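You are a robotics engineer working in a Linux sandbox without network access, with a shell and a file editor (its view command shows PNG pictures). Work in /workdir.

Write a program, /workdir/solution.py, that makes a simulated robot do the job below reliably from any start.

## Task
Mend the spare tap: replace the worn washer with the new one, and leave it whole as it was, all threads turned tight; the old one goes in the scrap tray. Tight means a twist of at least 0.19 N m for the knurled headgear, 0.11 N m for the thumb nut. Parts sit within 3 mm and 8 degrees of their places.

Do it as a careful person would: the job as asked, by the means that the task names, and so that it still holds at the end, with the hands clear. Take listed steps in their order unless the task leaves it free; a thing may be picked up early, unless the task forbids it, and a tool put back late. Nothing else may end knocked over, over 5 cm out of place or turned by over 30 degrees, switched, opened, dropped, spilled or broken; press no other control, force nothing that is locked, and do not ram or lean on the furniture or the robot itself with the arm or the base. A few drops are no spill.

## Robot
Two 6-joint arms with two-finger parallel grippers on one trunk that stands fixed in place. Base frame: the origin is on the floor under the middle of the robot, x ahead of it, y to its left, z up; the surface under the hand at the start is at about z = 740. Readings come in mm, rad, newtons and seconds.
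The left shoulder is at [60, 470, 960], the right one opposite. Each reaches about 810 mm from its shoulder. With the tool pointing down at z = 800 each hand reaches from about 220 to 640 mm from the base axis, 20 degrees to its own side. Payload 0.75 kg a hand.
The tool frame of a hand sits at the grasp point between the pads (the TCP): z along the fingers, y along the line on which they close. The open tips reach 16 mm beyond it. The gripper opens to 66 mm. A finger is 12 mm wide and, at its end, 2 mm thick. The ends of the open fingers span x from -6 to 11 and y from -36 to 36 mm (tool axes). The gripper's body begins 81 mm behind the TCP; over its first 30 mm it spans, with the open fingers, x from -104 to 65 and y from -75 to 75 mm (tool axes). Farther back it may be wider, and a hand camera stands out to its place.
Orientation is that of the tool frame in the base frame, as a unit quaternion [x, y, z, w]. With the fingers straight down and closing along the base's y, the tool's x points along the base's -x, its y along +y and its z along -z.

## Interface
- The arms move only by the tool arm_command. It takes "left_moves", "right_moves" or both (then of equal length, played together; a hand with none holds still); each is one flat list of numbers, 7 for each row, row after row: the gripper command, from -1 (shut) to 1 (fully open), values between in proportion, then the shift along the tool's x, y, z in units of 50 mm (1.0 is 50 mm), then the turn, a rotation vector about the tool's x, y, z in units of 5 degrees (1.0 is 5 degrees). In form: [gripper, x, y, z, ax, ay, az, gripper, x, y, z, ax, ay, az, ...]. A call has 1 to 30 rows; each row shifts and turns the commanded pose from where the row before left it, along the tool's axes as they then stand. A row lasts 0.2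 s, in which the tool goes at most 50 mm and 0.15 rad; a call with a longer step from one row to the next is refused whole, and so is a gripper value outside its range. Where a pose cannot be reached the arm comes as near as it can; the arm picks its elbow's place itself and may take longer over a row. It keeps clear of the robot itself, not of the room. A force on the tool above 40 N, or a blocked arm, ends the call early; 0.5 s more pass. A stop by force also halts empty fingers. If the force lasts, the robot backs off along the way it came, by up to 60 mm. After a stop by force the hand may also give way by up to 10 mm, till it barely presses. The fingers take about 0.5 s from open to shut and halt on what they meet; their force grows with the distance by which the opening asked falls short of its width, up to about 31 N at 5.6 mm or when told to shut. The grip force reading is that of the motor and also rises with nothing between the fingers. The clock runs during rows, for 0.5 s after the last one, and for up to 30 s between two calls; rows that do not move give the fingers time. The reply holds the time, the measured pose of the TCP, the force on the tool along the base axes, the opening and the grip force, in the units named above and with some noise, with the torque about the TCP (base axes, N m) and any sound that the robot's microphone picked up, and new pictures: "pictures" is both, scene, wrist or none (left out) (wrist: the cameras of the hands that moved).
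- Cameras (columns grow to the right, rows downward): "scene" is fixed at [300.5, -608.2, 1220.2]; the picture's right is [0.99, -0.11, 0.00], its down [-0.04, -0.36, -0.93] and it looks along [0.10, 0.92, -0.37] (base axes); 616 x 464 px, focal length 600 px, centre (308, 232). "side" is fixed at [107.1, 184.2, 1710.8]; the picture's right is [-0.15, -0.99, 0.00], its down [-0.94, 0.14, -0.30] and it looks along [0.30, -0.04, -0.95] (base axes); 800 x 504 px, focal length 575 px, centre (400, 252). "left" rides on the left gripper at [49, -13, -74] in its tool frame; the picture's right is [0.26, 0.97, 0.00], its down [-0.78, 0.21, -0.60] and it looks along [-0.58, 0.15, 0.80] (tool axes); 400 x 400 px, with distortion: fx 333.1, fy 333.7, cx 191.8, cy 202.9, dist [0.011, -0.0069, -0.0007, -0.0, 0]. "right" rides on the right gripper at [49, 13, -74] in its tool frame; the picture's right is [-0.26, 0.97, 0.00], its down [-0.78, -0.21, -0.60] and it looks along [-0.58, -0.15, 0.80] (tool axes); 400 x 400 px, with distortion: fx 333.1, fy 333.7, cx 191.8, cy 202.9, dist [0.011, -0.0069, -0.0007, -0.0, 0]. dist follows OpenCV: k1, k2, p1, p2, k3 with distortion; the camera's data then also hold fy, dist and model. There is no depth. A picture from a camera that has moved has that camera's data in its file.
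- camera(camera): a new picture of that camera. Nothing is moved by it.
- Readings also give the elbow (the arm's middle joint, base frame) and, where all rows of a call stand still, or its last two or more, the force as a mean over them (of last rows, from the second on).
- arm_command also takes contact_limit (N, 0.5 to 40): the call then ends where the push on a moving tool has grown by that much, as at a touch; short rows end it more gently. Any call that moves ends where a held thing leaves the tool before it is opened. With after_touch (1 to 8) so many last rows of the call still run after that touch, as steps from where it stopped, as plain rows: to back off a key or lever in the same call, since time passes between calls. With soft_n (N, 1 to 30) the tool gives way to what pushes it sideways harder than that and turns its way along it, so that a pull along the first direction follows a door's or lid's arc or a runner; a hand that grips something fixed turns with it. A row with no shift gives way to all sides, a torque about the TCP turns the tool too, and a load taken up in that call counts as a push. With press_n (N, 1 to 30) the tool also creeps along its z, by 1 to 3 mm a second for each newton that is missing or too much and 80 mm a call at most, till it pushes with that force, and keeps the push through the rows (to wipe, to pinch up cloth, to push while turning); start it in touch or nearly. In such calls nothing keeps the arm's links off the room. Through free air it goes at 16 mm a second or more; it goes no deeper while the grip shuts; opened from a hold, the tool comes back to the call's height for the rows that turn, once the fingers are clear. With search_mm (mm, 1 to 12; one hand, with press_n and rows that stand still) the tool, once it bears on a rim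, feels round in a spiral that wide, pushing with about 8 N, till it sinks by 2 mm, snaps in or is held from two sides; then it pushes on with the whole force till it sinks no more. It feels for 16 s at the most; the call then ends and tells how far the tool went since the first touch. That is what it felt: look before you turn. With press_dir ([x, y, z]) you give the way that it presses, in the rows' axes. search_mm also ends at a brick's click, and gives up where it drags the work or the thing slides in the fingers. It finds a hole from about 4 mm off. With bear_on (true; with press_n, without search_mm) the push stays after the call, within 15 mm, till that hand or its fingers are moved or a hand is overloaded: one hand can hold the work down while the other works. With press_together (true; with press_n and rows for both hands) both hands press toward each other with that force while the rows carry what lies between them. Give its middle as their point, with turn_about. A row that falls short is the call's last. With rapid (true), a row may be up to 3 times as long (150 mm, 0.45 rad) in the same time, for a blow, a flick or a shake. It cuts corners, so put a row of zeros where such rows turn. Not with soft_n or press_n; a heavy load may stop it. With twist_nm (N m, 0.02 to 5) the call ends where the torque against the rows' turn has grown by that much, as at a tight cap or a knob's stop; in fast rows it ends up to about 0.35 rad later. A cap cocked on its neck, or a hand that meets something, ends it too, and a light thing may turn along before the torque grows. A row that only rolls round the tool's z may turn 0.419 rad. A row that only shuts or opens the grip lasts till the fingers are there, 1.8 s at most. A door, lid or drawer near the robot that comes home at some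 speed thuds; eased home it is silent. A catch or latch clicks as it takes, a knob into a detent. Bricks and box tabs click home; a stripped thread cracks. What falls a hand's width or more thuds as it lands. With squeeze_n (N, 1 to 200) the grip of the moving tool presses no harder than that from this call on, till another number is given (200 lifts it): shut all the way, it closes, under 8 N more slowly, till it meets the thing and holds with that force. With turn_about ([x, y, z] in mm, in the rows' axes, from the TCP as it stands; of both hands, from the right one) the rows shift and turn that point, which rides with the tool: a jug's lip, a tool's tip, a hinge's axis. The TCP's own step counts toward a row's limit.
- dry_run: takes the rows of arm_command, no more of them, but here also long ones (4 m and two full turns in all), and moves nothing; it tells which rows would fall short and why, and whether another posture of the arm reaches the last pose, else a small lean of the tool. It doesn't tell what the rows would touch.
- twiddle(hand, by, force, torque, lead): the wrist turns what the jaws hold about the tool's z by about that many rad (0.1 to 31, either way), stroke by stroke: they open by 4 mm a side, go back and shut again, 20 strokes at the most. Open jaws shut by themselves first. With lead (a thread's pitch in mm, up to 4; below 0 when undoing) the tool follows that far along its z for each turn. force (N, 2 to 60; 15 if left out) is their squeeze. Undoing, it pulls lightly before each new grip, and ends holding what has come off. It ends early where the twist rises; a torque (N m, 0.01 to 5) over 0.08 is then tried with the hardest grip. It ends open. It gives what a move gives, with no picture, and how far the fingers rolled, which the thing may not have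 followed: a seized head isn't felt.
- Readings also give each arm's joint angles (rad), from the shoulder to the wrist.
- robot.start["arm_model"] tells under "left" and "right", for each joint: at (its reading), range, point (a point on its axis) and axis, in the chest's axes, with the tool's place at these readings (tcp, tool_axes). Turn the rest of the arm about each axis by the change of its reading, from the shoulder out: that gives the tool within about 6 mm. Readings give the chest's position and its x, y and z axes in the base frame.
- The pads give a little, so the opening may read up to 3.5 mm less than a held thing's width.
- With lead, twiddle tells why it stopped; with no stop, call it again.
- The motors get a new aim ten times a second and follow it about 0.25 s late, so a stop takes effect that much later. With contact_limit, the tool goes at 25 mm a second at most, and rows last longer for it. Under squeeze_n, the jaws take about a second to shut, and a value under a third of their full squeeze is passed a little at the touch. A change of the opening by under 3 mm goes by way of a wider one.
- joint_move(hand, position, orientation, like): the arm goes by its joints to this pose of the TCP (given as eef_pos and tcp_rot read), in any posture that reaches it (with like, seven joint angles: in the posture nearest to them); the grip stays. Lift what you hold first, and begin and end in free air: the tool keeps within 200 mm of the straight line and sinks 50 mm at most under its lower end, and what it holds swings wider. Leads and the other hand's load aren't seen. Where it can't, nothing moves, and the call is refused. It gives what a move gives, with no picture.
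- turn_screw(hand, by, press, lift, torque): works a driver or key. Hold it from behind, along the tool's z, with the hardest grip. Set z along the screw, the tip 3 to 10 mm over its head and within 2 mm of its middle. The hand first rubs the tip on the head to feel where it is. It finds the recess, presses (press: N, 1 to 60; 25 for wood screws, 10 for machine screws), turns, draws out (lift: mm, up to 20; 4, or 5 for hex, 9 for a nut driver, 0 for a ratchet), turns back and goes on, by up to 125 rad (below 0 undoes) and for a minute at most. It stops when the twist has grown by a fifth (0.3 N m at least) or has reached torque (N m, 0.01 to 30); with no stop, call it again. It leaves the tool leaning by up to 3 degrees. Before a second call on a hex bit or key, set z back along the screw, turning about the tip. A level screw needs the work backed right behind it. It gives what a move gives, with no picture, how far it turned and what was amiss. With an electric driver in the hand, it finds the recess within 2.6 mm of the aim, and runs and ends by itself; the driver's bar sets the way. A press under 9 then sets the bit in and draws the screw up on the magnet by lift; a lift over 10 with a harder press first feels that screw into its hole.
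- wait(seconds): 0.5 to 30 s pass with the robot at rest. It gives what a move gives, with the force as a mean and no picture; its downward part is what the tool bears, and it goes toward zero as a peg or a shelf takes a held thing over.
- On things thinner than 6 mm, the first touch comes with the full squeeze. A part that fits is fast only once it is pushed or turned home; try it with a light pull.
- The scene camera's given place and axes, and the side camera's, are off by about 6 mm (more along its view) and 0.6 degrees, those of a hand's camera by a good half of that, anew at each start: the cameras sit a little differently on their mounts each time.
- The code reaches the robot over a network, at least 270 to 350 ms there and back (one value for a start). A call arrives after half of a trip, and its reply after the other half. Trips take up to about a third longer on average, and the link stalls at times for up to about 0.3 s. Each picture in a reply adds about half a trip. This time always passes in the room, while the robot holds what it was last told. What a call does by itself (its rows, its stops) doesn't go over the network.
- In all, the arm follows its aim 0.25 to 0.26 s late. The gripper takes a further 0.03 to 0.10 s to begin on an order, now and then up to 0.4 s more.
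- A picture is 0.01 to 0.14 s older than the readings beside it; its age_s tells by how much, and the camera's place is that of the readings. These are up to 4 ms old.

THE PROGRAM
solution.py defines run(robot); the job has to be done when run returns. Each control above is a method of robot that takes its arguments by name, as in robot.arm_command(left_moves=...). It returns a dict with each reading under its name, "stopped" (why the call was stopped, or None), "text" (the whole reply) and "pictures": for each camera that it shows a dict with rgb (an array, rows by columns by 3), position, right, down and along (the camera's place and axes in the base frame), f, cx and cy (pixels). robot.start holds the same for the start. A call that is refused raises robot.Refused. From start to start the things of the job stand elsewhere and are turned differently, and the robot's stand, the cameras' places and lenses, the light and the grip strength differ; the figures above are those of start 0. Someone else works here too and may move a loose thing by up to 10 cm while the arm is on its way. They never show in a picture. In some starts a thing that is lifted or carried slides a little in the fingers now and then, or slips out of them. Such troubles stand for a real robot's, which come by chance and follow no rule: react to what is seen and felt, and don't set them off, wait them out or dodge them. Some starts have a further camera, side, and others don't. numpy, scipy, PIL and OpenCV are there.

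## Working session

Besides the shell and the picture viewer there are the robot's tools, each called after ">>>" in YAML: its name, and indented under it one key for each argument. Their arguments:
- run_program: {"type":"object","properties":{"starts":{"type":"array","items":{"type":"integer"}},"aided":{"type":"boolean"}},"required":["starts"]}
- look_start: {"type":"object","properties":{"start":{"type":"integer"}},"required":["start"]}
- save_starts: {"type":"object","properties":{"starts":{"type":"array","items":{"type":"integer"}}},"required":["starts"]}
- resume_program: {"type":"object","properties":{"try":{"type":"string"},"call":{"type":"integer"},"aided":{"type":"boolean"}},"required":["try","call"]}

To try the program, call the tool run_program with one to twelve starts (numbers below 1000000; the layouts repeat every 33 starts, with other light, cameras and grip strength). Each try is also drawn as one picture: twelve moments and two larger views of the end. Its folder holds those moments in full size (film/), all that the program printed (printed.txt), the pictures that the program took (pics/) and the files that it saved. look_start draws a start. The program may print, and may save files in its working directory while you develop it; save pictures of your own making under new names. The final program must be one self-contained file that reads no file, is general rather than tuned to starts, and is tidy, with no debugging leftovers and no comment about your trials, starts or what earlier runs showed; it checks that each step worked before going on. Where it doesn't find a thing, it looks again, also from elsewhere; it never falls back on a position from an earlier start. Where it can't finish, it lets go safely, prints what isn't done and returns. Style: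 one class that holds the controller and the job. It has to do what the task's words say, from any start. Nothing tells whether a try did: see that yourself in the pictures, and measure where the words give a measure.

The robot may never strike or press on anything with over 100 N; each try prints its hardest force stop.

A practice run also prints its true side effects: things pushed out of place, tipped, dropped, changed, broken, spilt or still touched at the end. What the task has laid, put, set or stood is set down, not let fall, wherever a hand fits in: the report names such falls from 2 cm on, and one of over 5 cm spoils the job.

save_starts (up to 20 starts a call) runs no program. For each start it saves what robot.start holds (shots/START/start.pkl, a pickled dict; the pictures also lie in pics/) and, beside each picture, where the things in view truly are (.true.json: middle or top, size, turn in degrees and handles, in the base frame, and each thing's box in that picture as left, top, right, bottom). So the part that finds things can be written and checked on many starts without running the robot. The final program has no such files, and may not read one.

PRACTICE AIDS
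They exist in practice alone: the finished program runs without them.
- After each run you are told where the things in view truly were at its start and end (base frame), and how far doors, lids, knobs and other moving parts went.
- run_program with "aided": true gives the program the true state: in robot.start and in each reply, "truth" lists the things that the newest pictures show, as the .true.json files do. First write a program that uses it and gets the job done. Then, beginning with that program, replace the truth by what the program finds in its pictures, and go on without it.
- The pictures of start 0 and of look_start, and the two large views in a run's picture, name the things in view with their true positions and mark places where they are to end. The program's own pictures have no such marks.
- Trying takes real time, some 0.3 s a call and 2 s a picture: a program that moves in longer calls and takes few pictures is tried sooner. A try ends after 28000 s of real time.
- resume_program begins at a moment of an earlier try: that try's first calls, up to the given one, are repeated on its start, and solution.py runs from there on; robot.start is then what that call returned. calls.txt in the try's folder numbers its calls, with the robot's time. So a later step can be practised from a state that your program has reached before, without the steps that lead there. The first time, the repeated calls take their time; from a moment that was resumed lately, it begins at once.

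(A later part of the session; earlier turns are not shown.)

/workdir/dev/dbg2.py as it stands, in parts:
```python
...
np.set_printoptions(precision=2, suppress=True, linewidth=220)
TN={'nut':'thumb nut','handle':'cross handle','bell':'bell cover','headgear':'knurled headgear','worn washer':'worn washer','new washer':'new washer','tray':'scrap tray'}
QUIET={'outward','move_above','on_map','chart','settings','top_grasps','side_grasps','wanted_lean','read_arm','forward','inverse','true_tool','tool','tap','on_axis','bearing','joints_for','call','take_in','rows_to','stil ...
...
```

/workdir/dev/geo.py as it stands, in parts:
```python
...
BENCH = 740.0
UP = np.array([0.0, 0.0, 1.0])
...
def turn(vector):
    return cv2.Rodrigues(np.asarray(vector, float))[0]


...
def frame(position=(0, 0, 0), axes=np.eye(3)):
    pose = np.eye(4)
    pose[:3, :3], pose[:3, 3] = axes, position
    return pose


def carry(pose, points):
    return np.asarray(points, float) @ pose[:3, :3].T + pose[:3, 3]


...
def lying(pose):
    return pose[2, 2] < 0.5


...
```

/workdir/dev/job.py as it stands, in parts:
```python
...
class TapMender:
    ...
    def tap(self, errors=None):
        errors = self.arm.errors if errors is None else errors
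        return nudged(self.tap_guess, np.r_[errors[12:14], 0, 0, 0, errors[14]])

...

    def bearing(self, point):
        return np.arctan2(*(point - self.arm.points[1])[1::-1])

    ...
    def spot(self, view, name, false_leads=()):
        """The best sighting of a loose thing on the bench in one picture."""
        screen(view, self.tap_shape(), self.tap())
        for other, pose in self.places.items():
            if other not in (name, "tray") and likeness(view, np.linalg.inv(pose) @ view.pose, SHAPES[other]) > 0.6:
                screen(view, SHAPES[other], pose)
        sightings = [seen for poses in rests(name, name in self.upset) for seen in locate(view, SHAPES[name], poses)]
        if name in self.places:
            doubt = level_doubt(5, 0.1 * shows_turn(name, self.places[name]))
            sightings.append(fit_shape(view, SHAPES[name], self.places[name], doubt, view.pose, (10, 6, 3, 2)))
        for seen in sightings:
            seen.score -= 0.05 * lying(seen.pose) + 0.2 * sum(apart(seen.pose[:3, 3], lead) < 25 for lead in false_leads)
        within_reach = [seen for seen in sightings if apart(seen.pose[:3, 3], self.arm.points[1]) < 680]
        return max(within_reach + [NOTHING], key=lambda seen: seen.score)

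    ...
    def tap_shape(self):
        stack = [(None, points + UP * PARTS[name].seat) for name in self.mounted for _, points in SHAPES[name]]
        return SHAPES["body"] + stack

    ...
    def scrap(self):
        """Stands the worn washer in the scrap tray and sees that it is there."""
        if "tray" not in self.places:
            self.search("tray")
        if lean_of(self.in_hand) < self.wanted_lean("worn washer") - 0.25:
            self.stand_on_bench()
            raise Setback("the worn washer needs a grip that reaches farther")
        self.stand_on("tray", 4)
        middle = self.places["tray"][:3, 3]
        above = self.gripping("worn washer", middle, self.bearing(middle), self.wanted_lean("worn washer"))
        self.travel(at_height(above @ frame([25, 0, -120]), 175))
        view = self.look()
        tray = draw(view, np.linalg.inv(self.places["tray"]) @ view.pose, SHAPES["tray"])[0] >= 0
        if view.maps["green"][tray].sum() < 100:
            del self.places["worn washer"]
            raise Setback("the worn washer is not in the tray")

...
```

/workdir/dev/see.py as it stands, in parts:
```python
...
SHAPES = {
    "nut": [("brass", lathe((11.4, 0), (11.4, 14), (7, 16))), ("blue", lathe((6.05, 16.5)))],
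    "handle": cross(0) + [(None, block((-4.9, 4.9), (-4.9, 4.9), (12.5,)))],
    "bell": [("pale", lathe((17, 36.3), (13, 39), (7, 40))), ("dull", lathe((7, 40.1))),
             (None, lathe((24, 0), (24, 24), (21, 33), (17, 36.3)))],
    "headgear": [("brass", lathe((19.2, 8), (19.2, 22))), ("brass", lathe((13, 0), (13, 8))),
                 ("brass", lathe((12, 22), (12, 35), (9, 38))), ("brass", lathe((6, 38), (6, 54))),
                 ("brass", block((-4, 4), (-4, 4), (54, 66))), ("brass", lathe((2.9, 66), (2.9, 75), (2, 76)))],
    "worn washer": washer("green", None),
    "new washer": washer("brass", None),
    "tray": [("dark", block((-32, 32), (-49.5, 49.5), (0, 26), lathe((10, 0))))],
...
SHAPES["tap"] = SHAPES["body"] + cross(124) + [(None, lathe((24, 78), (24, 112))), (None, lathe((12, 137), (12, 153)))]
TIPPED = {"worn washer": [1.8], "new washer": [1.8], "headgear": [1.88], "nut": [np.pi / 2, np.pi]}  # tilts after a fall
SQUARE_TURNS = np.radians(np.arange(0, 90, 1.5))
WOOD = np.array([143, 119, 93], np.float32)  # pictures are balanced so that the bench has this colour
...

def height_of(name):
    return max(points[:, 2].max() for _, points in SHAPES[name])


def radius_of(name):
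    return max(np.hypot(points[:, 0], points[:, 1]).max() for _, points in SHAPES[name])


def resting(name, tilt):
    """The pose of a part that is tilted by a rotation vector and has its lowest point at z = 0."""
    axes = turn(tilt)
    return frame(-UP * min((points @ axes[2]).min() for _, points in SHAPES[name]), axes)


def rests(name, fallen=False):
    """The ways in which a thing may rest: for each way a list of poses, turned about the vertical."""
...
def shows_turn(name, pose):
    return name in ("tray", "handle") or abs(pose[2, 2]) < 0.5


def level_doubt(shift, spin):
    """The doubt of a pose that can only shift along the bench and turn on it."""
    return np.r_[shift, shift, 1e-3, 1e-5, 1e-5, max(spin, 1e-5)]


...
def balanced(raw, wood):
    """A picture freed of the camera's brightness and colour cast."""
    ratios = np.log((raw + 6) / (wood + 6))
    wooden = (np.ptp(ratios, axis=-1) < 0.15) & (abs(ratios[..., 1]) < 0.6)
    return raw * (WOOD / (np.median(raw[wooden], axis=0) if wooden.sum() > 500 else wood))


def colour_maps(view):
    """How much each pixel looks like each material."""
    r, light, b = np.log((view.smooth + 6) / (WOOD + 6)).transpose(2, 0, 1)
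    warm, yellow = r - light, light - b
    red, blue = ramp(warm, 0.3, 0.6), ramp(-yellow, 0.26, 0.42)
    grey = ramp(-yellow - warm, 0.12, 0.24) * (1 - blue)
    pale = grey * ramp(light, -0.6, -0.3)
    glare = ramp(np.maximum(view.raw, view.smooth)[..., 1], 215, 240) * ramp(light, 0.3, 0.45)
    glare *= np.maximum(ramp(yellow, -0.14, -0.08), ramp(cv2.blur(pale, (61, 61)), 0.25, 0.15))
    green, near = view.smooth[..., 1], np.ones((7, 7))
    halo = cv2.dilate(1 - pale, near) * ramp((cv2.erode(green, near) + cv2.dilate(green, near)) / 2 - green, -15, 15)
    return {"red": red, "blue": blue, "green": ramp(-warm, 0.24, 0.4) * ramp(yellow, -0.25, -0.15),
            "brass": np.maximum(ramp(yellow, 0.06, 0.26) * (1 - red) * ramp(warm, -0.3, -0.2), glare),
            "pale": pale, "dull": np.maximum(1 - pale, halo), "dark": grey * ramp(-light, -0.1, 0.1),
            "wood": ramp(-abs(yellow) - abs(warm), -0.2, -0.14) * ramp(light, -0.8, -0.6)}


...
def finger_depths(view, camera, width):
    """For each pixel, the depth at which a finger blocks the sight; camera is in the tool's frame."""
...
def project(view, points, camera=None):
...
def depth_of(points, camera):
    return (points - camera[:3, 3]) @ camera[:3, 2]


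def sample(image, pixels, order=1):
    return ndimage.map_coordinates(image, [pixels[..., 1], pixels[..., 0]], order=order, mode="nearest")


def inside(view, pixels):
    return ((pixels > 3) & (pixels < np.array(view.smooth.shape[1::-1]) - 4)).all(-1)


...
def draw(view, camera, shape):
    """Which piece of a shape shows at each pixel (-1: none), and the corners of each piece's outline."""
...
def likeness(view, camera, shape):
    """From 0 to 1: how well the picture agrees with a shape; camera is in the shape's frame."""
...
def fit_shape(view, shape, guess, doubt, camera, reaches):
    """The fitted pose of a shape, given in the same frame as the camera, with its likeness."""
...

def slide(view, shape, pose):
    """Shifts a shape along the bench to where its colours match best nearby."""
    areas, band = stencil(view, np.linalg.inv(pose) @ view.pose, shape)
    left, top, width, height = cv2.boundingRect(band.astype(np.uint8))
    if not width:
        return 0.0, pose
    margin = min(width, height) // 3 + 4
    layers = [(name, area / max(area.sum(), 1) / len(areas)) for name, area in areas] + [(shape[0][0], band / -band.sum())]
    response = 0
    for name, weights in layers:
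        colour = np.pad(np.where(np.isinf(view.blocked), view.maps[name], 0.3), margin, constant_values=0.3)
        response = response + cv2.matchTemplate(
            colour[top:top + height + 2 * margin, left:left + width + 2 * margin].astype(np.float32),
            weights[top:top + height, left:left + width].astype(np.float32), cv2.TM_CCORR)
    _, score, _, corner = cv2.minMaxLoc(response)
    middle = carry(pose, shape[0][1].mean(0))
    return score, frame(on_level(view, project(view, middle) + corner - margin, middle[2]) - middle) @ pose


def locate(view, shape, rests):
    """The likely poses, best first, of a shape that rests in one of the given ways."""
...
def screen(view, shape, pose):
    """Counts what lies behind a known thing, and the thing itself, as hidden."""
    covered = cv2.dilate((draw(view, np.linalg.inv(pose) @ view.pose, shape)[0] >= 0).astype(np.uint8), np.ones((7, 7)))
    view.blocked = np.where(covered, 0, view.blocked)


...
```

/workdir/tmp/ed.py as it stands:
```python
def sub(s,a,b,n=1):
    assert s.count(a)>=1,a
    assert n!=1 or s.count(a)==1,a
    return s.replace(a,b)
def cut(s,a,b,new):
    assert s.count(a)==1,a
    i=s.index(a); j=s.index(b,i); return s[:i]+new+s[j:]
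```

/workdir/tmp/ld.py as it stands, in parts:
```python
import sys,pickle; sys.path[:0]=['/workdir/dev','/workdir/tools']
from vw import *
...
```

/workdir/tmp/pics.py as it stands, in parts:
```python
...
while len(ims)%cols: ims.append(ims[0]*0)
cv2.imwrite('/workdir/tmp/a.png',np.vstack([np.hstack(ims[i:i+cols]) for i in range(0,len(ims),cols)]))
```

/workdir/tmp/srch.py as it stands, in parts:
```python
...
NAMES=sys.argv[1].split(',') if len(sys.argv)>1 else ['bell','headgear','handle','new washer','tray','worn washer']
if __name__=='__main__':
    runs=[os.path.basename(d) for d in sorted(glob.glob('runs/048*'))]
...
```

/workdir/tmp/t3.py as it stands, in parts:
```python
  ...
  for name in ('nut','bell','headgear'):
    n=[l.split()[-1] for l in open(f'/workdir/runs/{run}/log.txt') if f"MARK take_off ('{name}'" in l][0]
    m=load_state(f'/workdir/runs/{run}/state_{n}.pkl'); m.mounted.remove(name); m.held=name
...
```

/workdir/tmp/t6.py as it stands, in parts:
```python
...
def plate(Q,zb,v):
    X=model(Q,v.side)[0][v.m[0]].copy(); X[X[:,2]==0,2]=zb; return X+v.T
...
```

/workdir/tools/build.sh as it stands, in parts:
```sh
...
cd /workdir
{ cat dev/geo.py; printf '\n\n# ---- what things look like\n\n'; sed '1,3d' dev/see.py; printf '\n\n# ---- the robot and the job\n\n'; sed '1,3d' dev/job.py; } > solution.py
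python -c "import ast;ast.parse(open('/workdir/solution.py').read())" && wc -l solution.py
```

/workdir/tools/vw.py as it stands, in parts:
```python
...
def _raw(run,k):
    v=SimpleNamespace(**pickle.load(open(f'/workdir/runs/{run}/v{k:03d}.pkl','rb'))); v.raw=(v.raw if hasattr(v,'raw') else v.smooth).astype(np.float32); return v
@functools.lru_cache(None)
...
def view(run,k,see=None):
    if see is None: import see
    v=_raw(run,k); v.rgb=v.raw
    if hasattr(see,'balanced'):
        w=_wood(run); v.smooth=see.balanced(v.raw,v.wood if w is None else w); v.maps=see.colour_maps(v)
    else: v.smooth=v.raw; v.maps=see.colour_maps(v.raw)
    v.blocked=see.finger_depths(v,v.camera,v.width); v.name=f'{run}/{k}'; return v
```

```bash
cd /workdir; cat > tmp/crop.py <<'E'
import sys,glob,pickle,cv2,numpy as np
sys.path.insert(0,'/workdir/dev'); sys.path.insert(0,'/workdir/tmp')
from see import *
from types import SimpleNamespace as NS
TN={'nut':'thumb nut','handle':'cross handle','bell':'bell cover','headgear':'knurled headgear','worn washer':'worn washer','new washer':'new washer','tray':'scrap tray'}
def load(f):
    v=NS(**pickle.load(open(f,'rb'))); v.raw=v.raw.astype(np.float32); v.smooth=balanced(v.raw,v.wood); v.maps=colour_maps(v); v.blocked=finger_depths(v,v.camera,v.width); return v
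def truth(v,name):
    """true centre in the controller's frame"""
    t=[t for t in v.tr if t['name']==TN[name]]
    if not t: return None,None
    t=t[0]; sh=np.array([60,470,0]); b=lambda p:np.arctan2(p[1]-sh[1],p[0]-sh[0]); a=b(v.tap[:3,3])-b(v.true_tap)
    return turn(UP*a)@(np.array(t['centre'])-v.true_tap)+v.tap[:3,3],t
def after(run,name):
    for l in open(f'/workdir/runs/{run}/log.txt'):
        if 'DROPPED '+name in l: return int(l.split()[-1])
def sweep0(run):
    for l in open(f'/workdir/runs/{run}/log.txt'):
        if 'SWEEP' in l: return int(l.split()[-1])
def tile(ims,cols,fn='/workdir/tmp/a.png'):
    while len(ims)%cols: ims.append(ims[0]*0)
    cv2.imwrite(fn,np.vstack([np.hstack(ims[i:i+cols]) for i in range(0,len(ims),cols)])[...,::-1])
if __name__=='__main__':
    name=sys.argv[1]; ims=[]; N=int(sys.argv[2])
    for run in sys.argv[3:]:
        row=[]
        for k in list(range(after(run,name),after(run,name)+4))+list(range(sweep0(run),sweep0(run)+10)):
            try: v=load(f'/workdir/runs/{run}/v{k:03d}.pkl')
            except FileNotFoundError: continue
            c,t=truth(v,name)
            if c is None: continue
            p=project(v,c)
            if not inside(v,p) or np.isfinite(sample(v.blocked,p[None],0))[0]: continue
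            s=45*333/depth_of(c,v.pose); M=np.array([[80/s,0,80-p[0]*80/s],[0,80/s,80-p[1]*80/s]])
            im=cv2.warpAffine(v.smooth,M,(160,160),flags=cv2.INTER_CUBIC).clip(0,255).astype(np.uint8)
            cv2.putText(im,f'{run[9:]}:{k} t{t["tilt"]}',(2,12),0,0.4,(255,255,0),1); row.append(im)
        ims+=(row+[np.zeros((160,160,3),np.uint8)]*N)[:N]
    tile(ims,N)
E
python tmp/crop.py bell 8 056_start{1,6,9,17,20,23,29}
```

```text
(no output)
```

View /workdir/tmp/a.png

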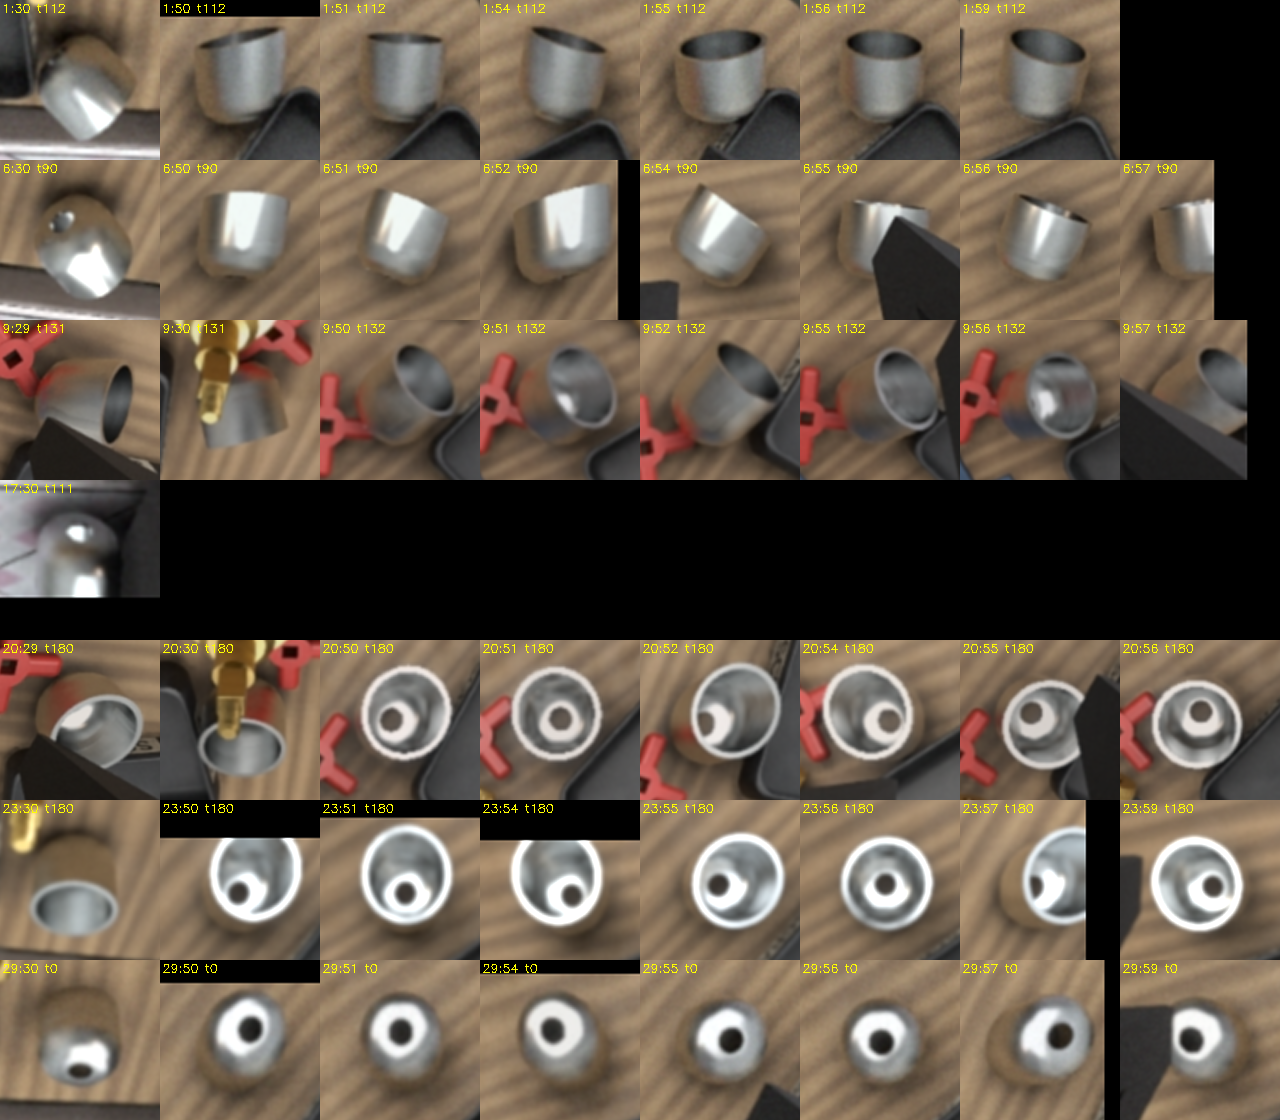

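```bash
cd /workdir; cat > tmp/ar.py <<'E'
from crop import *
ims=[]
for a in sys.argv[1:]:
    run,name=a.split(':'); k0=after(run,name)
    for k in range(k0,k0+4):
        v=load(f'/workdir/runs/{run}/v{k:03d}.pkl'); im=v.smooth.clip(0,255).astype(np.uint8).copy()
        cam=np.linalg.inv(v.tap)@v.pose
        shape=SHAPES['body']+[(None,p+UP*PARTS[n].seat) for n in v.mounted for _,p in SHAPES[n]]
        for h in draw(v,cam,shape)[1].values(): cv2.polylines(im,[np.rint(project(v,h,cam)*16).astype(np.int32)],True,(0,255,255),1,cv2.LINE_AA,4)
        im=im[:280,40:360].copy(); cv2.putText(im,f'{run[9:]}:{k}',(2,12),0,0.4,(255,255,0),1); ims.append(im)
tile(ims,4)
E
python tmp/ar.py "056_start6:nut" "056_start17:new washer" "056_start6:new washer" "056_start30:worn washer"; cp tmp/a.png tmp/b.png; python tmp/crop.py handle 8 056_start{1,17,29,6,20}
```

```text
(no output)
```

View /workdir/tmp/b.png

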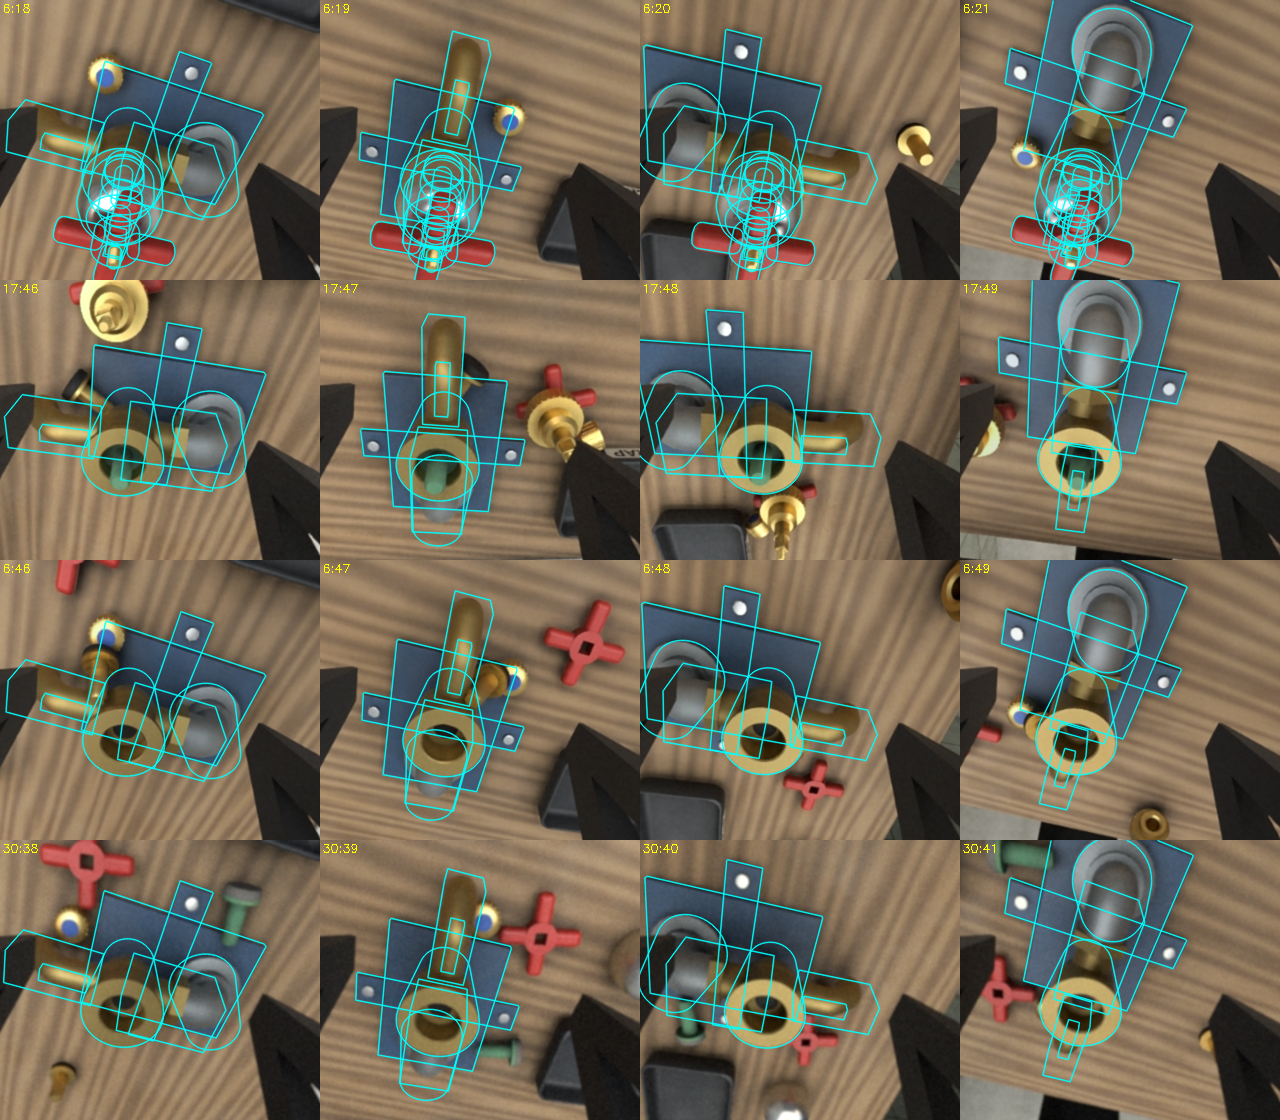

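View /workdir/tmp/a.png

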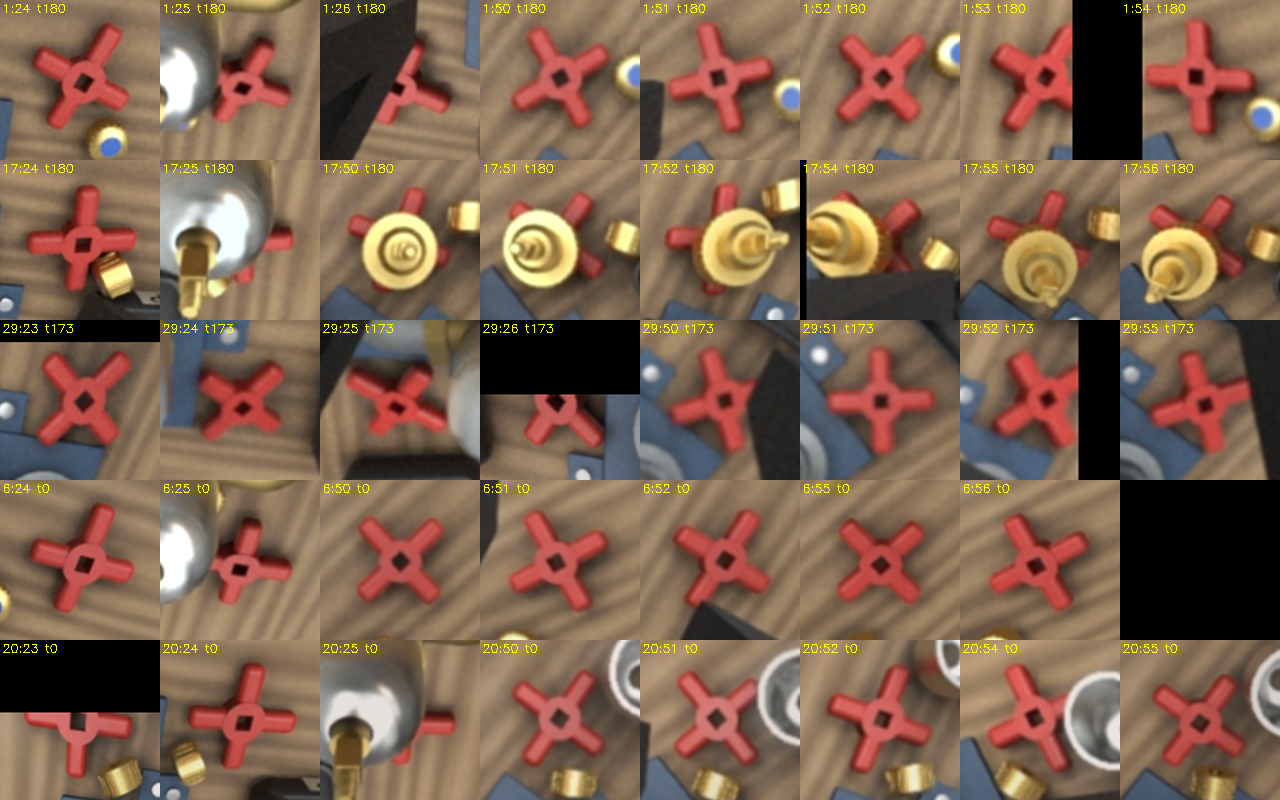

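```bash
cd /workdir; cat tmp/ed.py; cat tmp/ld.py; cat > tmp/e1.py <<'E'
from ed import *
sub('dev/see.py','''TIPPED = {"worn washer": [1.8], "new washer": [1.8], "headgear": [1.88], "nut": [np.pi / 2, np.pi]}  # tilts after a fall
''','''TIPPED = {"worn washer": [1.8], "new washer": [1.8], "headgear": [1.88], "nut": [np.pi / 2, np.pi],
          "bell": [np.pi / 2, 1.95, 2.3, np.pi]}  # the tilts at which a part can come to rest after a fall
''')
sub('dev/see.py','''def height_of(name):
    return max(points[:, 2].max() for _, points in SHAPES[name])


def radius_of(name):
    return max(np.hypot(points[:, 0], points[:, 1]).max() for _, points in SHAPES[name])


def resting(name, tilt):
    """The pose of a part that is tilted by a rotation vector and has its lowest point at z = 0."""
    axes = turn(tilt)
    return frame(-UP * min((points @ axes[2]).min() for _, points in SHAPES[name]), axes)
''','''def points_of(name):
    return np.vstack([points for _, points in SHAPES[name]])


def height_of(name):
    return points_of(name)[:, 2].max()


def radius_of(name):
    return np.linalg.norm(points_of(name)[:, :2], axis=1).max()


def shape_of(name, pose):
    """A thing's shape as it shows in a pose: a fallen bell is grey only inside, and where its chrome mirrors the room."""
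    if name != "bell" or not lying(pose):
        return SHAPES[name]
    points = points_of(name)
    normals = points - np.outer(points[:, 2].clip(0, 21), UP)
    skyward = normals @ pose[2, :3] > 0.55 * np.linalg.norm(normals, axis=1)
    return [("grey", points[skyward | (points[:, 2] == 0) & (pose[2, 2] < -0.3)])]


def resting(name, tilt):
    """The pose of a part that is tilted by a rotation vector and has its lowest point at z = 0."""
    axes = turn(tilt)
    return frame(-UP * (points_of(name) @ axes[2]).min(), axes)
''')
sub('dev/see.py','''abs(pose[2, 2]) < 0.5''','''abs(pose[2, 2]) < 0.8''')
sub('dev/see.py','''            "pale": pale, "dull"''','''            "grey": grey, "pale": pale, "dull"''')
sub('dev/job.py','''        """The best sighting of a loose thing on the bench in one picture."""
        screen(view, self.tap_shape(), self.tap())
        for other, pose in self.places.items():
            if other not in (name, "tray") and likeness(view, np.linalg.inv(pose) @ view.pose, SHAPES[other]) > 0.6:
                screen(view, SHAPES[other], pose)
        sightings = [seen for poses in rests(name, name in self.upset) for seen in locate(view, SHAPES[name], poses)]
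        if name in self.places:
            doubt = level_doubt(5, 0.1 * shows_turn(name, self.places[name]))
            sightings.append(fit_shape(view, SHAPES[name], self.places[name], doubt, view.pose, (10, 6, 3, 2)))
        for seen in sightings:
''','''        """The best sighting, in one picture, of a loose thing on the bench or on the tap's base plate."""
        screen(view, self.tap_shape()[2:], self.tap())
        for other, pose in self.places.items():
            may_hold_it = other == "tray" and name != "bell"
            if other != name and not may_hold_it and likeness(view, np.linalg.inv(pose) @ view.pose, SHAPES[other]) > 0.6:
                screen(view, SHAPES[other], pose)
        sightings = [seen for poses in rests(name, name in self.upset) for seen in locate(view, shape_of(name, poses[0]), poses)]
        if name in self.places:
            sightings.append(refit(view, name, self.places[name], 5, (10, 6, 3, 2)))
        for seen in sightings:
            points = carry(seen.pose, points_of(name))
            towards = view.pose[:3, 3] - points.mean(0)
            seen.pose = frame(towards / towards[2] * max(self.ground(points.mean(0)) - points[:, 2].min(), 0)) @ seen.pose
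''')
sub('dev/see.py','''def slide(view, shape, pose):''','''def refit(view, name, pose, shift, reaches):
    """Fits a loose thing that is within about a given shift of a pose."""
    return fit_shape(view, shape_of(name, pose), pose, level_doubt(shift, 0.1 * shows_turn(name, pose)), view.pose, reaches)


def slide(view, shape, pose):''')
sub('dev/job.py','''    def bearing(self, point):''','''    def ground(self, point):
        """The height of what things rest on at a point: the tap's base plate, or else the bench."""
        x, y, _ = carry(np.linalg.inv(self.tap()), point)
        return BENCH + 5 * (-30 < x < 95 and abs(y) < 45)

    def bearing(self, point):''')
E
cd tmp && cd .. && PYTHONPATH=tmp python tmp/e1.py; cat > tmp/ev2.py <<'E'
from crop import *
import job,time
class S(job.TapMender):
    def __init__(s,v,st):
        s.__dict__.update(st); s.mounted=v.mounted; s.places={k:p for k,p in v.places.items()}; s.upset=set(TN)
def one(run,name,ks,verbose=False):
    st=pickle.load(open(sorted(glob.glob(f'/workdir/runs/{run}/state_*.pkl'))[0],'rb')); out=[]
    for k in ks:
        try: v=load(f'/workdir/runs/{run}/v{k:03d}.pkl')
        except FileNotFoundError: continue
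        s=S(v,st); s.places.pop(name,None); seen=s.spot(v,name); c,t=truth(v,name)
        cen=carry(seen.pose,UP*height_of(name)/2); tilt=np.degrees(np.arccos(seen.pose[2,2]))
        if seen.score<0.3: out.append('-' if c is not None else '.'); continue
        d=np.linalg.norm(cen-c) if c is not None else 999
        out.append(f'{seen.score:.2f}/'+(f'{d:.0f}mm,t{tilt:.0f}' if d<25 else 'X'))
        tt=t['tilt'] if t else None
        if t: one.t=(np.round(c-v.tap[:3,3]),t['tilt'])
    return ' '.join(out)
if __name__=='__main__':
  for name in sys.argv[1].split(','):
    for n in sys.argv[2:]:
        run=f'056_start{n}'; k0=after(run,name); one.t=None
        ks=list(range(k0,k0+4))+list(range(sweep0(run),sweep0(run)+10))
        r=one(run,name,ks[:4])+' | '+one(run,name,ks[4:]); print(name[:4],n,one.t and f'{one.t[0]} t{one.t[1]}',r,flush=True)
E
cd tmp; time python ev2.py bell 1 6 9 17 20 23 29 30
```

```text
def sub(s,a,b,n=1):
    assert s.count(a)>=1,a
    assert n!=1 or s.count(a)==1,a
    return s.replace(a,b)
def cut(s,a,b,new):
    assert s.count(a)==1,a
    i=s.index(a); j=s.index(b,i); return s[:i]+new+s[j:]
import sys,pickle; sys.path[:0]=['/workdir/dev','/workdir/tools']
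from vw import *
from job import *
import dbg2
def load_state(f):
    m=TapMender.__new__(TapMender); m.__dict__.update(pickle.load(open(f,'rb')))
    dbg2.upgrade(m)
    return m
bell 1 [-12. 204.  25.] t112 - - - - | - - - - - - - - - 0.51/X
bell 6 None - - - - | - - - - - - - - - -
bell 9 [-16. 112.  25.] t132 - 0.52/X - - | - - 0.64/18mm,t0 - - - - - - 0.50/22mm,t0
bell 17 [-139.  340.   34.] t111 - - - - | - - - - - - 0.57/X - - -
bell 20 [  3. 131.  20.] t180 - 0.52/X - - | - - - - - - 0.61/6mm,t0 - - 0.50/X
bell 23 [-40. 164.  20.] t180 0.58/X 0.47/X - - | - 0.38/X - - - - 0.50/3mm,t0 - - -
bell 29 [-36. 181.  20.] t0 - - 0.85/2mm,t0 - | 0.84/1mm,t0 0.84/1mm,t0 - - 0.82/1mm,t0 0.87/1mm,t0 0.87/1mm,t0 0.92/0mm,t0 - 0.86/1mm,t0
bell 30 [-42. 145.  20.] t0 - 0.81/0mm,t0 0.85/1mm,t0 - | 0.82/1mm,t0 0.83/1mm,t0 0.85/1mm,t0 - 0.42/X 0.85/1mm,t0 0.83/1mm,t0 - - -Traceback (most recent call last):
  File "/workdir/tmp/e1.py", line 2, in <module>
    sub('dev/see.py','''TIPPED = {"worn washer": [1.8], "new washer": [1.8], "headgear": [1.88], "nut": [np.pi / 2, np.pi]}  # tilts after a fall
    ~~~^^^^^^^^^^^^^^^^^^^^^^^^^^^^^^^^^^^^^^^^^^^^^^^^^^^^^^^^^^^^^^^^^^^^^^^^^^^^^^^^^^^^^^^^^^^^^^^^^^^^^^^^^^^^^^^^^^^^^^^^^^^^^^^^^^^^^^^^^^
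    ''','''TIPPED = {"worn washer": [1.8], "new washer": [1.8], "headgear": [1.88], "nut": [np.pi / 2, np.pi],
    ^^^^^^^^^^^^^^^^^^^^^^^^^^^^^^^^^^^^^^^^^^^^^^^^^^^^^^^^^^^^^^^^^^^^^^^^^^^^^^^^^^^^^^^^^^^^^^^^^^^^^^^^^^
              "bell": [np.pi / 2, 1.95, 2.3, np.pi]}  # the tilts at which a part can come to rest after a fall
              ^^^^^^^^^^^^^^^^^^^^^^^^^^^^^^^^^^^^^^^^^^^^^^^^^^^^^^^^^^^^^^^^^^^^^^^^^^^^^^^^^^^^^^^^^^^^^^^^^
    ''')
    ^^^^
  File "/workdir/tmp/ed.py", line 2, in sub
    assert s.count(a)>=1,a
           ^^^^^^^^^^^^^
AssertionError: TIPPED = {"worn washer": [1.8], "new washer": [1.8], "headgear": [1.88], "nut": [np.pi / 2, np.pi]}  # tilts after a fall


real	0m16.349s
user	0m15.830s
sys	0m0.608s
```

```bash
cd /workdir; cat >> tmp/ed.py <<'E'
def fsub(f,a,b):
    f='/workdir/'+f; s=sub(open(f).read(),a,b); open(f,'w').write(s)
def fcut(f,a,b,new):
    f='/workdir/'+f; s=cut(open(f).read(),a,b,new); open(f,'w').write(s)
E
sed -i 's/^sub(/fsub(/' tmp/e1.py; cd tmp; python e1.py && time python ev2.py bell 1 6 9 17 20 23 29 30
```

```text
bell 1 [-12. 204.  25.] t112 - 0.71/X 0.45/X 0.41/X | 0.88/3mm,t90 0.79/4mm,t90 0.50/X 0.30/X 0.83/5mm,t90 0.82/7mm,t90 0.75/8mm,t90 0.32/X 0.33/X 0.74/10mm,t112
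bell 6 [-69. 200.  24.] t90 0.49/X 0.61/X 0.45/18mm,t112 0.32/X | 0.90/1mm,t90 0.90/2mm,t90 0.87/1mm,t90 0.32/X 0.91/2mm,t90 0.88/2mm,t90 0.85/1mm,t90 0.34/X 0.33/X 0.82/8mm,t90
bell 9 [-16. 112.  25.] t132 - 0.81/5mm,t132 0.80/8mm,t112 0.35/X | 0.74/3mm,t132 0.74/1mm,t132 0.66/5mm,t112 - 0.84/15mm,t180 0.74/X 0.77/2mm,t112 0.58/11mm,t90 - 0.93/16mm,t180
bell 17 [-139.  340.   34.] t111 0.49/X 0.52/X 0.51/X 0.51/X | 0.46/X 0.42/X 0.42/X 0.31/X 0.46/X 0.63/X 0.57/X 0.31/X 0.30/X 0.47/X
bell 20 [  3. 131.  20.] t180 0.57/X 0.78/2mm,t180 0.44/X 0.51/X | 0.62/3mm,t180 0.64/3mm,t180 0.59/2mm,t180 - 0.85/2mm,t180 0.82/2mm,t180 0.70/2mm,t180 0.64/2mm,t180 0.32/X 0.52/X
bell 23 [-40. 164.  20.] t180 0.59/X 0.66/X 0.71/9mm,t90 0.48/X | 0.70/6mm,t180 0.88/5mm,t180 0.54/X 0.35/X 0.75/6mm,t180 0.91/4mm,t180 0.91/4mm,t180 0.70/4mm,t180 - 0.90/4mm,t180
bell 29 [-36. 181.  20.] t0 0.64/X 0.54/X 0.85/2mm,t0 0.42/X | 0.84/1mm,t0 0.85/5mm,t90 0.68/6mm,t90 - 0.85/5mm,t90 0.87/1mm,t0 0.87/1mm,t0 0.92/0mm,t0 0.33/X 0.86/1mm,t0
bell 30 [-42. 145.  20.] t0 - 0.81/0mm,t0 0.85/1mm,t0 0.34/X | 0.82/4mm,t90 0.83/1mm,t0 0.85/1mm,t0 0.31/X 0.45/X 0.85/1mm,t0 0.83/4mm,t90 0.35/X 0.32/X 0.89/6mm,t112
real	4m2.380s
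user	4m0.997s
sys	0m1.471s
```

```bash
cd /workdir/tmp; (python ev2.py nut,headgear 1 4 6 9 17 20 23 29 30 > o1.txt &  python ev2.py "worn washer,new washer,handle" 1 6 9 17 20 23 29 30 > o2.txt; wait); sed -E 's/0\.([0-9][0-9])/\1/g; s/mm//g; s/ +/ /g; s/\. / /g; s/\.\]/]/' o1.txt o2.txt
```

```text
nut 1 [-13 104 8] t0 69/X 65/X 72/X 69/X | 65/1,t0 64/1,t0 74/1,t0 - 70/1,t0 74/0,t0 71/1,t0 78/1,t0 - -
nut 4 [-28 197 12] t90 - - 62/1,t90 - | 64/2,t90 71/2,t90 - - 73/2,t90 64/2,t90 74/1,t90 - - 76/2,t90
nut 6 [-27 41 14] t0 85/1,t0 82/1,t0 - 69/7,t0 | 82/18,t90 83/X 41/X 31/X - 64/1,t0 69/2,t0 46/X 54/X -
nut 9 [-150 19 8] t0 - - - 69/2,t0 | 60/2,t0 71/2,t0 55/2,t0 63/2,t0 52/X 69/1,t0 58/X 61/1,t0 70/1,t0 45/X
nut 17 [ 6 116 11] t90 - 74/3,t180 32/X - | 79/1,t90 79/1,t90 68/1,t90 - 83/2,t90 83/2,t90 86/2,t90 82/1,t90 - 86/2,t90
nut 20 [ 6 62 12] t90 79/1,t90 75/1,t90 33/X 48/1,t90 | 57/1,t90 63/1,t90 64/1,t90 - 76/1,t90 74/1,t90 77/1,t90 48/X - -
nut 23 [-31 -68 8] t0 74/1,t0 84/2,t0 80/2,t0 69/2,t0 | 61/1,t0 43/X 61/2,t0 68/1,t0 38/X 70/2,t0 37/X 69/1,t0 45/X -
nut 29 [-35 75 8] t0 74/1,t0 80/1,t0 - 54/0,t0 | 58/1,t0 58/0,t0 64/0,t0 65/0,t0 70/1,t0 66/0,t0 69/1,t0 39/X - 38/X
nut 30 [-47 19 8] t0 81/1,t0 77/1,t0 - 77/X | 60/1,t0 68/2,t0 48/X - - 74/1,t0 76/2,t0 71/1,t0 - -
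head 1 [ 0 0 114] t0 67/X - 57/X 32/X | - - - - - 71/X 46/X - - -
head 4 None - - - - | - - - - - - - - - -
head 6 [-132 -108 13] t111 - - 58/X 83/6,t108 | 86/3,t108 30/X 79/4,t108 - - 81/3,t108 - 76/5,t108 62/5,t108 -
head 9 [-60 -47 38] t0 92/1,t0 88/1,t0 78/2,t0 78/1,t0 | 57/5,t0 - 75/2,t0 87/2,t0 - 91/1,t0 - 91/1,t0 - -
head 17 [-16 78 50] t0 75/13,t0 75/13,t0 77/15,t0 39/15,t0 | 75/12,t0 80/13,t0 78/13,t0 - 73/14,t0 87/13,t0 82/14,t0 - - 56/X
head 20 [ 0 0 114] t0 71/X - 70/X - | - - - - - 68/X 66/X - - -
head 23 [-60 71 38] t0 77/2,t0 92/3,t0 88/2,t0 84/2,t0 | 83/3,t0 88/2,t0 86/4,t0 79/4,t0 81/3,t0 84/3,t0 86/2,t0 84/2,t0 49/4,t0 -
head 29 [-26 -63 38] t0 89/1,t0 88/0,t0 83/2,t0 69/2,t0 | 79/1,t0 - 87/0,t0 72/1,t0 - 87/0,t0 - 87/1,t0 - -
head 30 None - - - - |          .
worn 1 None     |          .
worn 6 [-334 88 -685] t103 - - - - | -  -   - - - 35/X 58/X
worn 9 [107 83 10] t103 85/1,t103 76/3,t103 62/16,t103 - | - 73/4,t103 - - 77/1,t103 - 73/3,t103 - - 71/4,t103
worn 17 None - - - - | - - - - - - - - - -
worn 20 None     |          .
worn 23 [20 88 10] t103 49/6,t103 78/1,t103 86/1,t103 80/6,t103 | 83/1,t103 82/1,t103 81/2,t103 - 78/2,t103 81/1,t103 83/1,t103 81/2,t103 - 77/6,t103
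worn 29 [ 45 133 23] t0 - - 75/7,t0 - | 95/4,t0 89/4,t0 71/5,t0 - 91/4,t0 - 93/4,t0 - - 91/5,t0
worn 30 [62 59 12] t91 86/3,t103 87/3,t103 69/16,t103 78/3,t103 | 80/3,t103 80/5,t103 -  43/X 78/4,t103 78/6,t103 - 42/X 66/X
new 1 [ 51 -124 10] t103 76/1,t103 69/X 62/X 78/1,t103 | 71/1,t103 67/2,t103 74/1,t103 - 43/X 72/X 62/12,t103 59/X - -
new 6 [-25 20 38] t24 75/14,t0 58/X 58/X 56/X | 79/14,t0 72/24,t103 54/X 57/X - 54/X 62/X 59/X 57/X -
new 9 [-40 174 10] t103 54/X 49/X 72/1,t103 64/X | 79/1,t103 76/1,t103 69/1,t103 43/X 75/1,t103 78/1,t103 79/1,t103 48/X - 81/1,t103
new 17 [-28 10 12] t91 67/3,t103 54/X 54/X 77/X | 62/X 59/X 57/X - 67/X 75/X 80/X 61/X - 86/X
new 20 [-140 -174 10] t103 72/20,t103 74/X 63/X 65/X | 52/X 60/X 78/2,t103 50/5,t103 70/X 75/X 68/X 77/3,t103 - -
new 23 [ 50 -278 10] t103 69/X 54/X 55/X 59/X | 55/7,t103 58/X 68/6,t103 57/X 57/X 47/X 53/X 51/X 58/X -
new 29 [ 92 139 14] t103 63/X 62/X 78/13,t103 57/X | 53/X 63/5,t103 55/X 52/X 54/5,t103 48/X 65/5,t103 50/X - 53/5,t103
new 30 [-100 -33 10] t103 55/X 36/X 81/1,t103 64/15,t103 | 70/2,t103 34/X 72/3,t103 - - 77/1,t103 53/X 78/2,t103 - -
hand 1 [-46 78 6] t180 - 92/1,t0 78/1,t0 70/2,t0 | 78/1,t0 74/1,t0 88/1,t0 81/1,t0 87/1,t0 92/1,t0 90/1,t0 70/1,t0 - -
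hand 6 [-60 85 6] t0 - 90/1,t0 78/2,t0 - | 87/0,t0 84/1,t0 89/1,t0 - - 92/1,t0 91/1,t0 - - -
hand 9 [-35 73 6] t0 65/1,t0 92/1,t0 - 47/1,t0 | 75/1,t0 64/1,t0 83/1,t0 50/X 82/1,t0 85/1,t0 77/1,t0 - - -
hand 17 [-17 84 6] t180 - 89/0,t0 - - | - - - - 31/X 39/2,t0 46/1,t0 - - 55/X
hand 20 [-21 86 6] t0 54/1,t0 90/1,t0 - - | 54/17,t0 46/1,t0 78/1,t0 - 66/1,t0 88/1,t0 71/1,t0 - - -
hand 23 [ -49 -144 6] t0 88/4,t0 78/X - - | 87/4,t0 - 88/2,t0 47/X - 90/3,t0 52/X 89/3,t0 - 49/X
hand 29 [70 69 9] t173 95/3,t0 90/4,t0 91/4,t0 56/3,t0 | 91/4,t0 89/3,t0 84/3,t0 - 64/16,t0 93/4,t0 92/4,t0 - - 90/4,t0
hand 30 [-43 62 6] t0 75/1,t0 88/1,t0 58/1,t0 77/1,t0 | 83/1,t0 83/2,t0 47/2,t0 - 39/X 90/1,t0 89/2,t0 - - -
```

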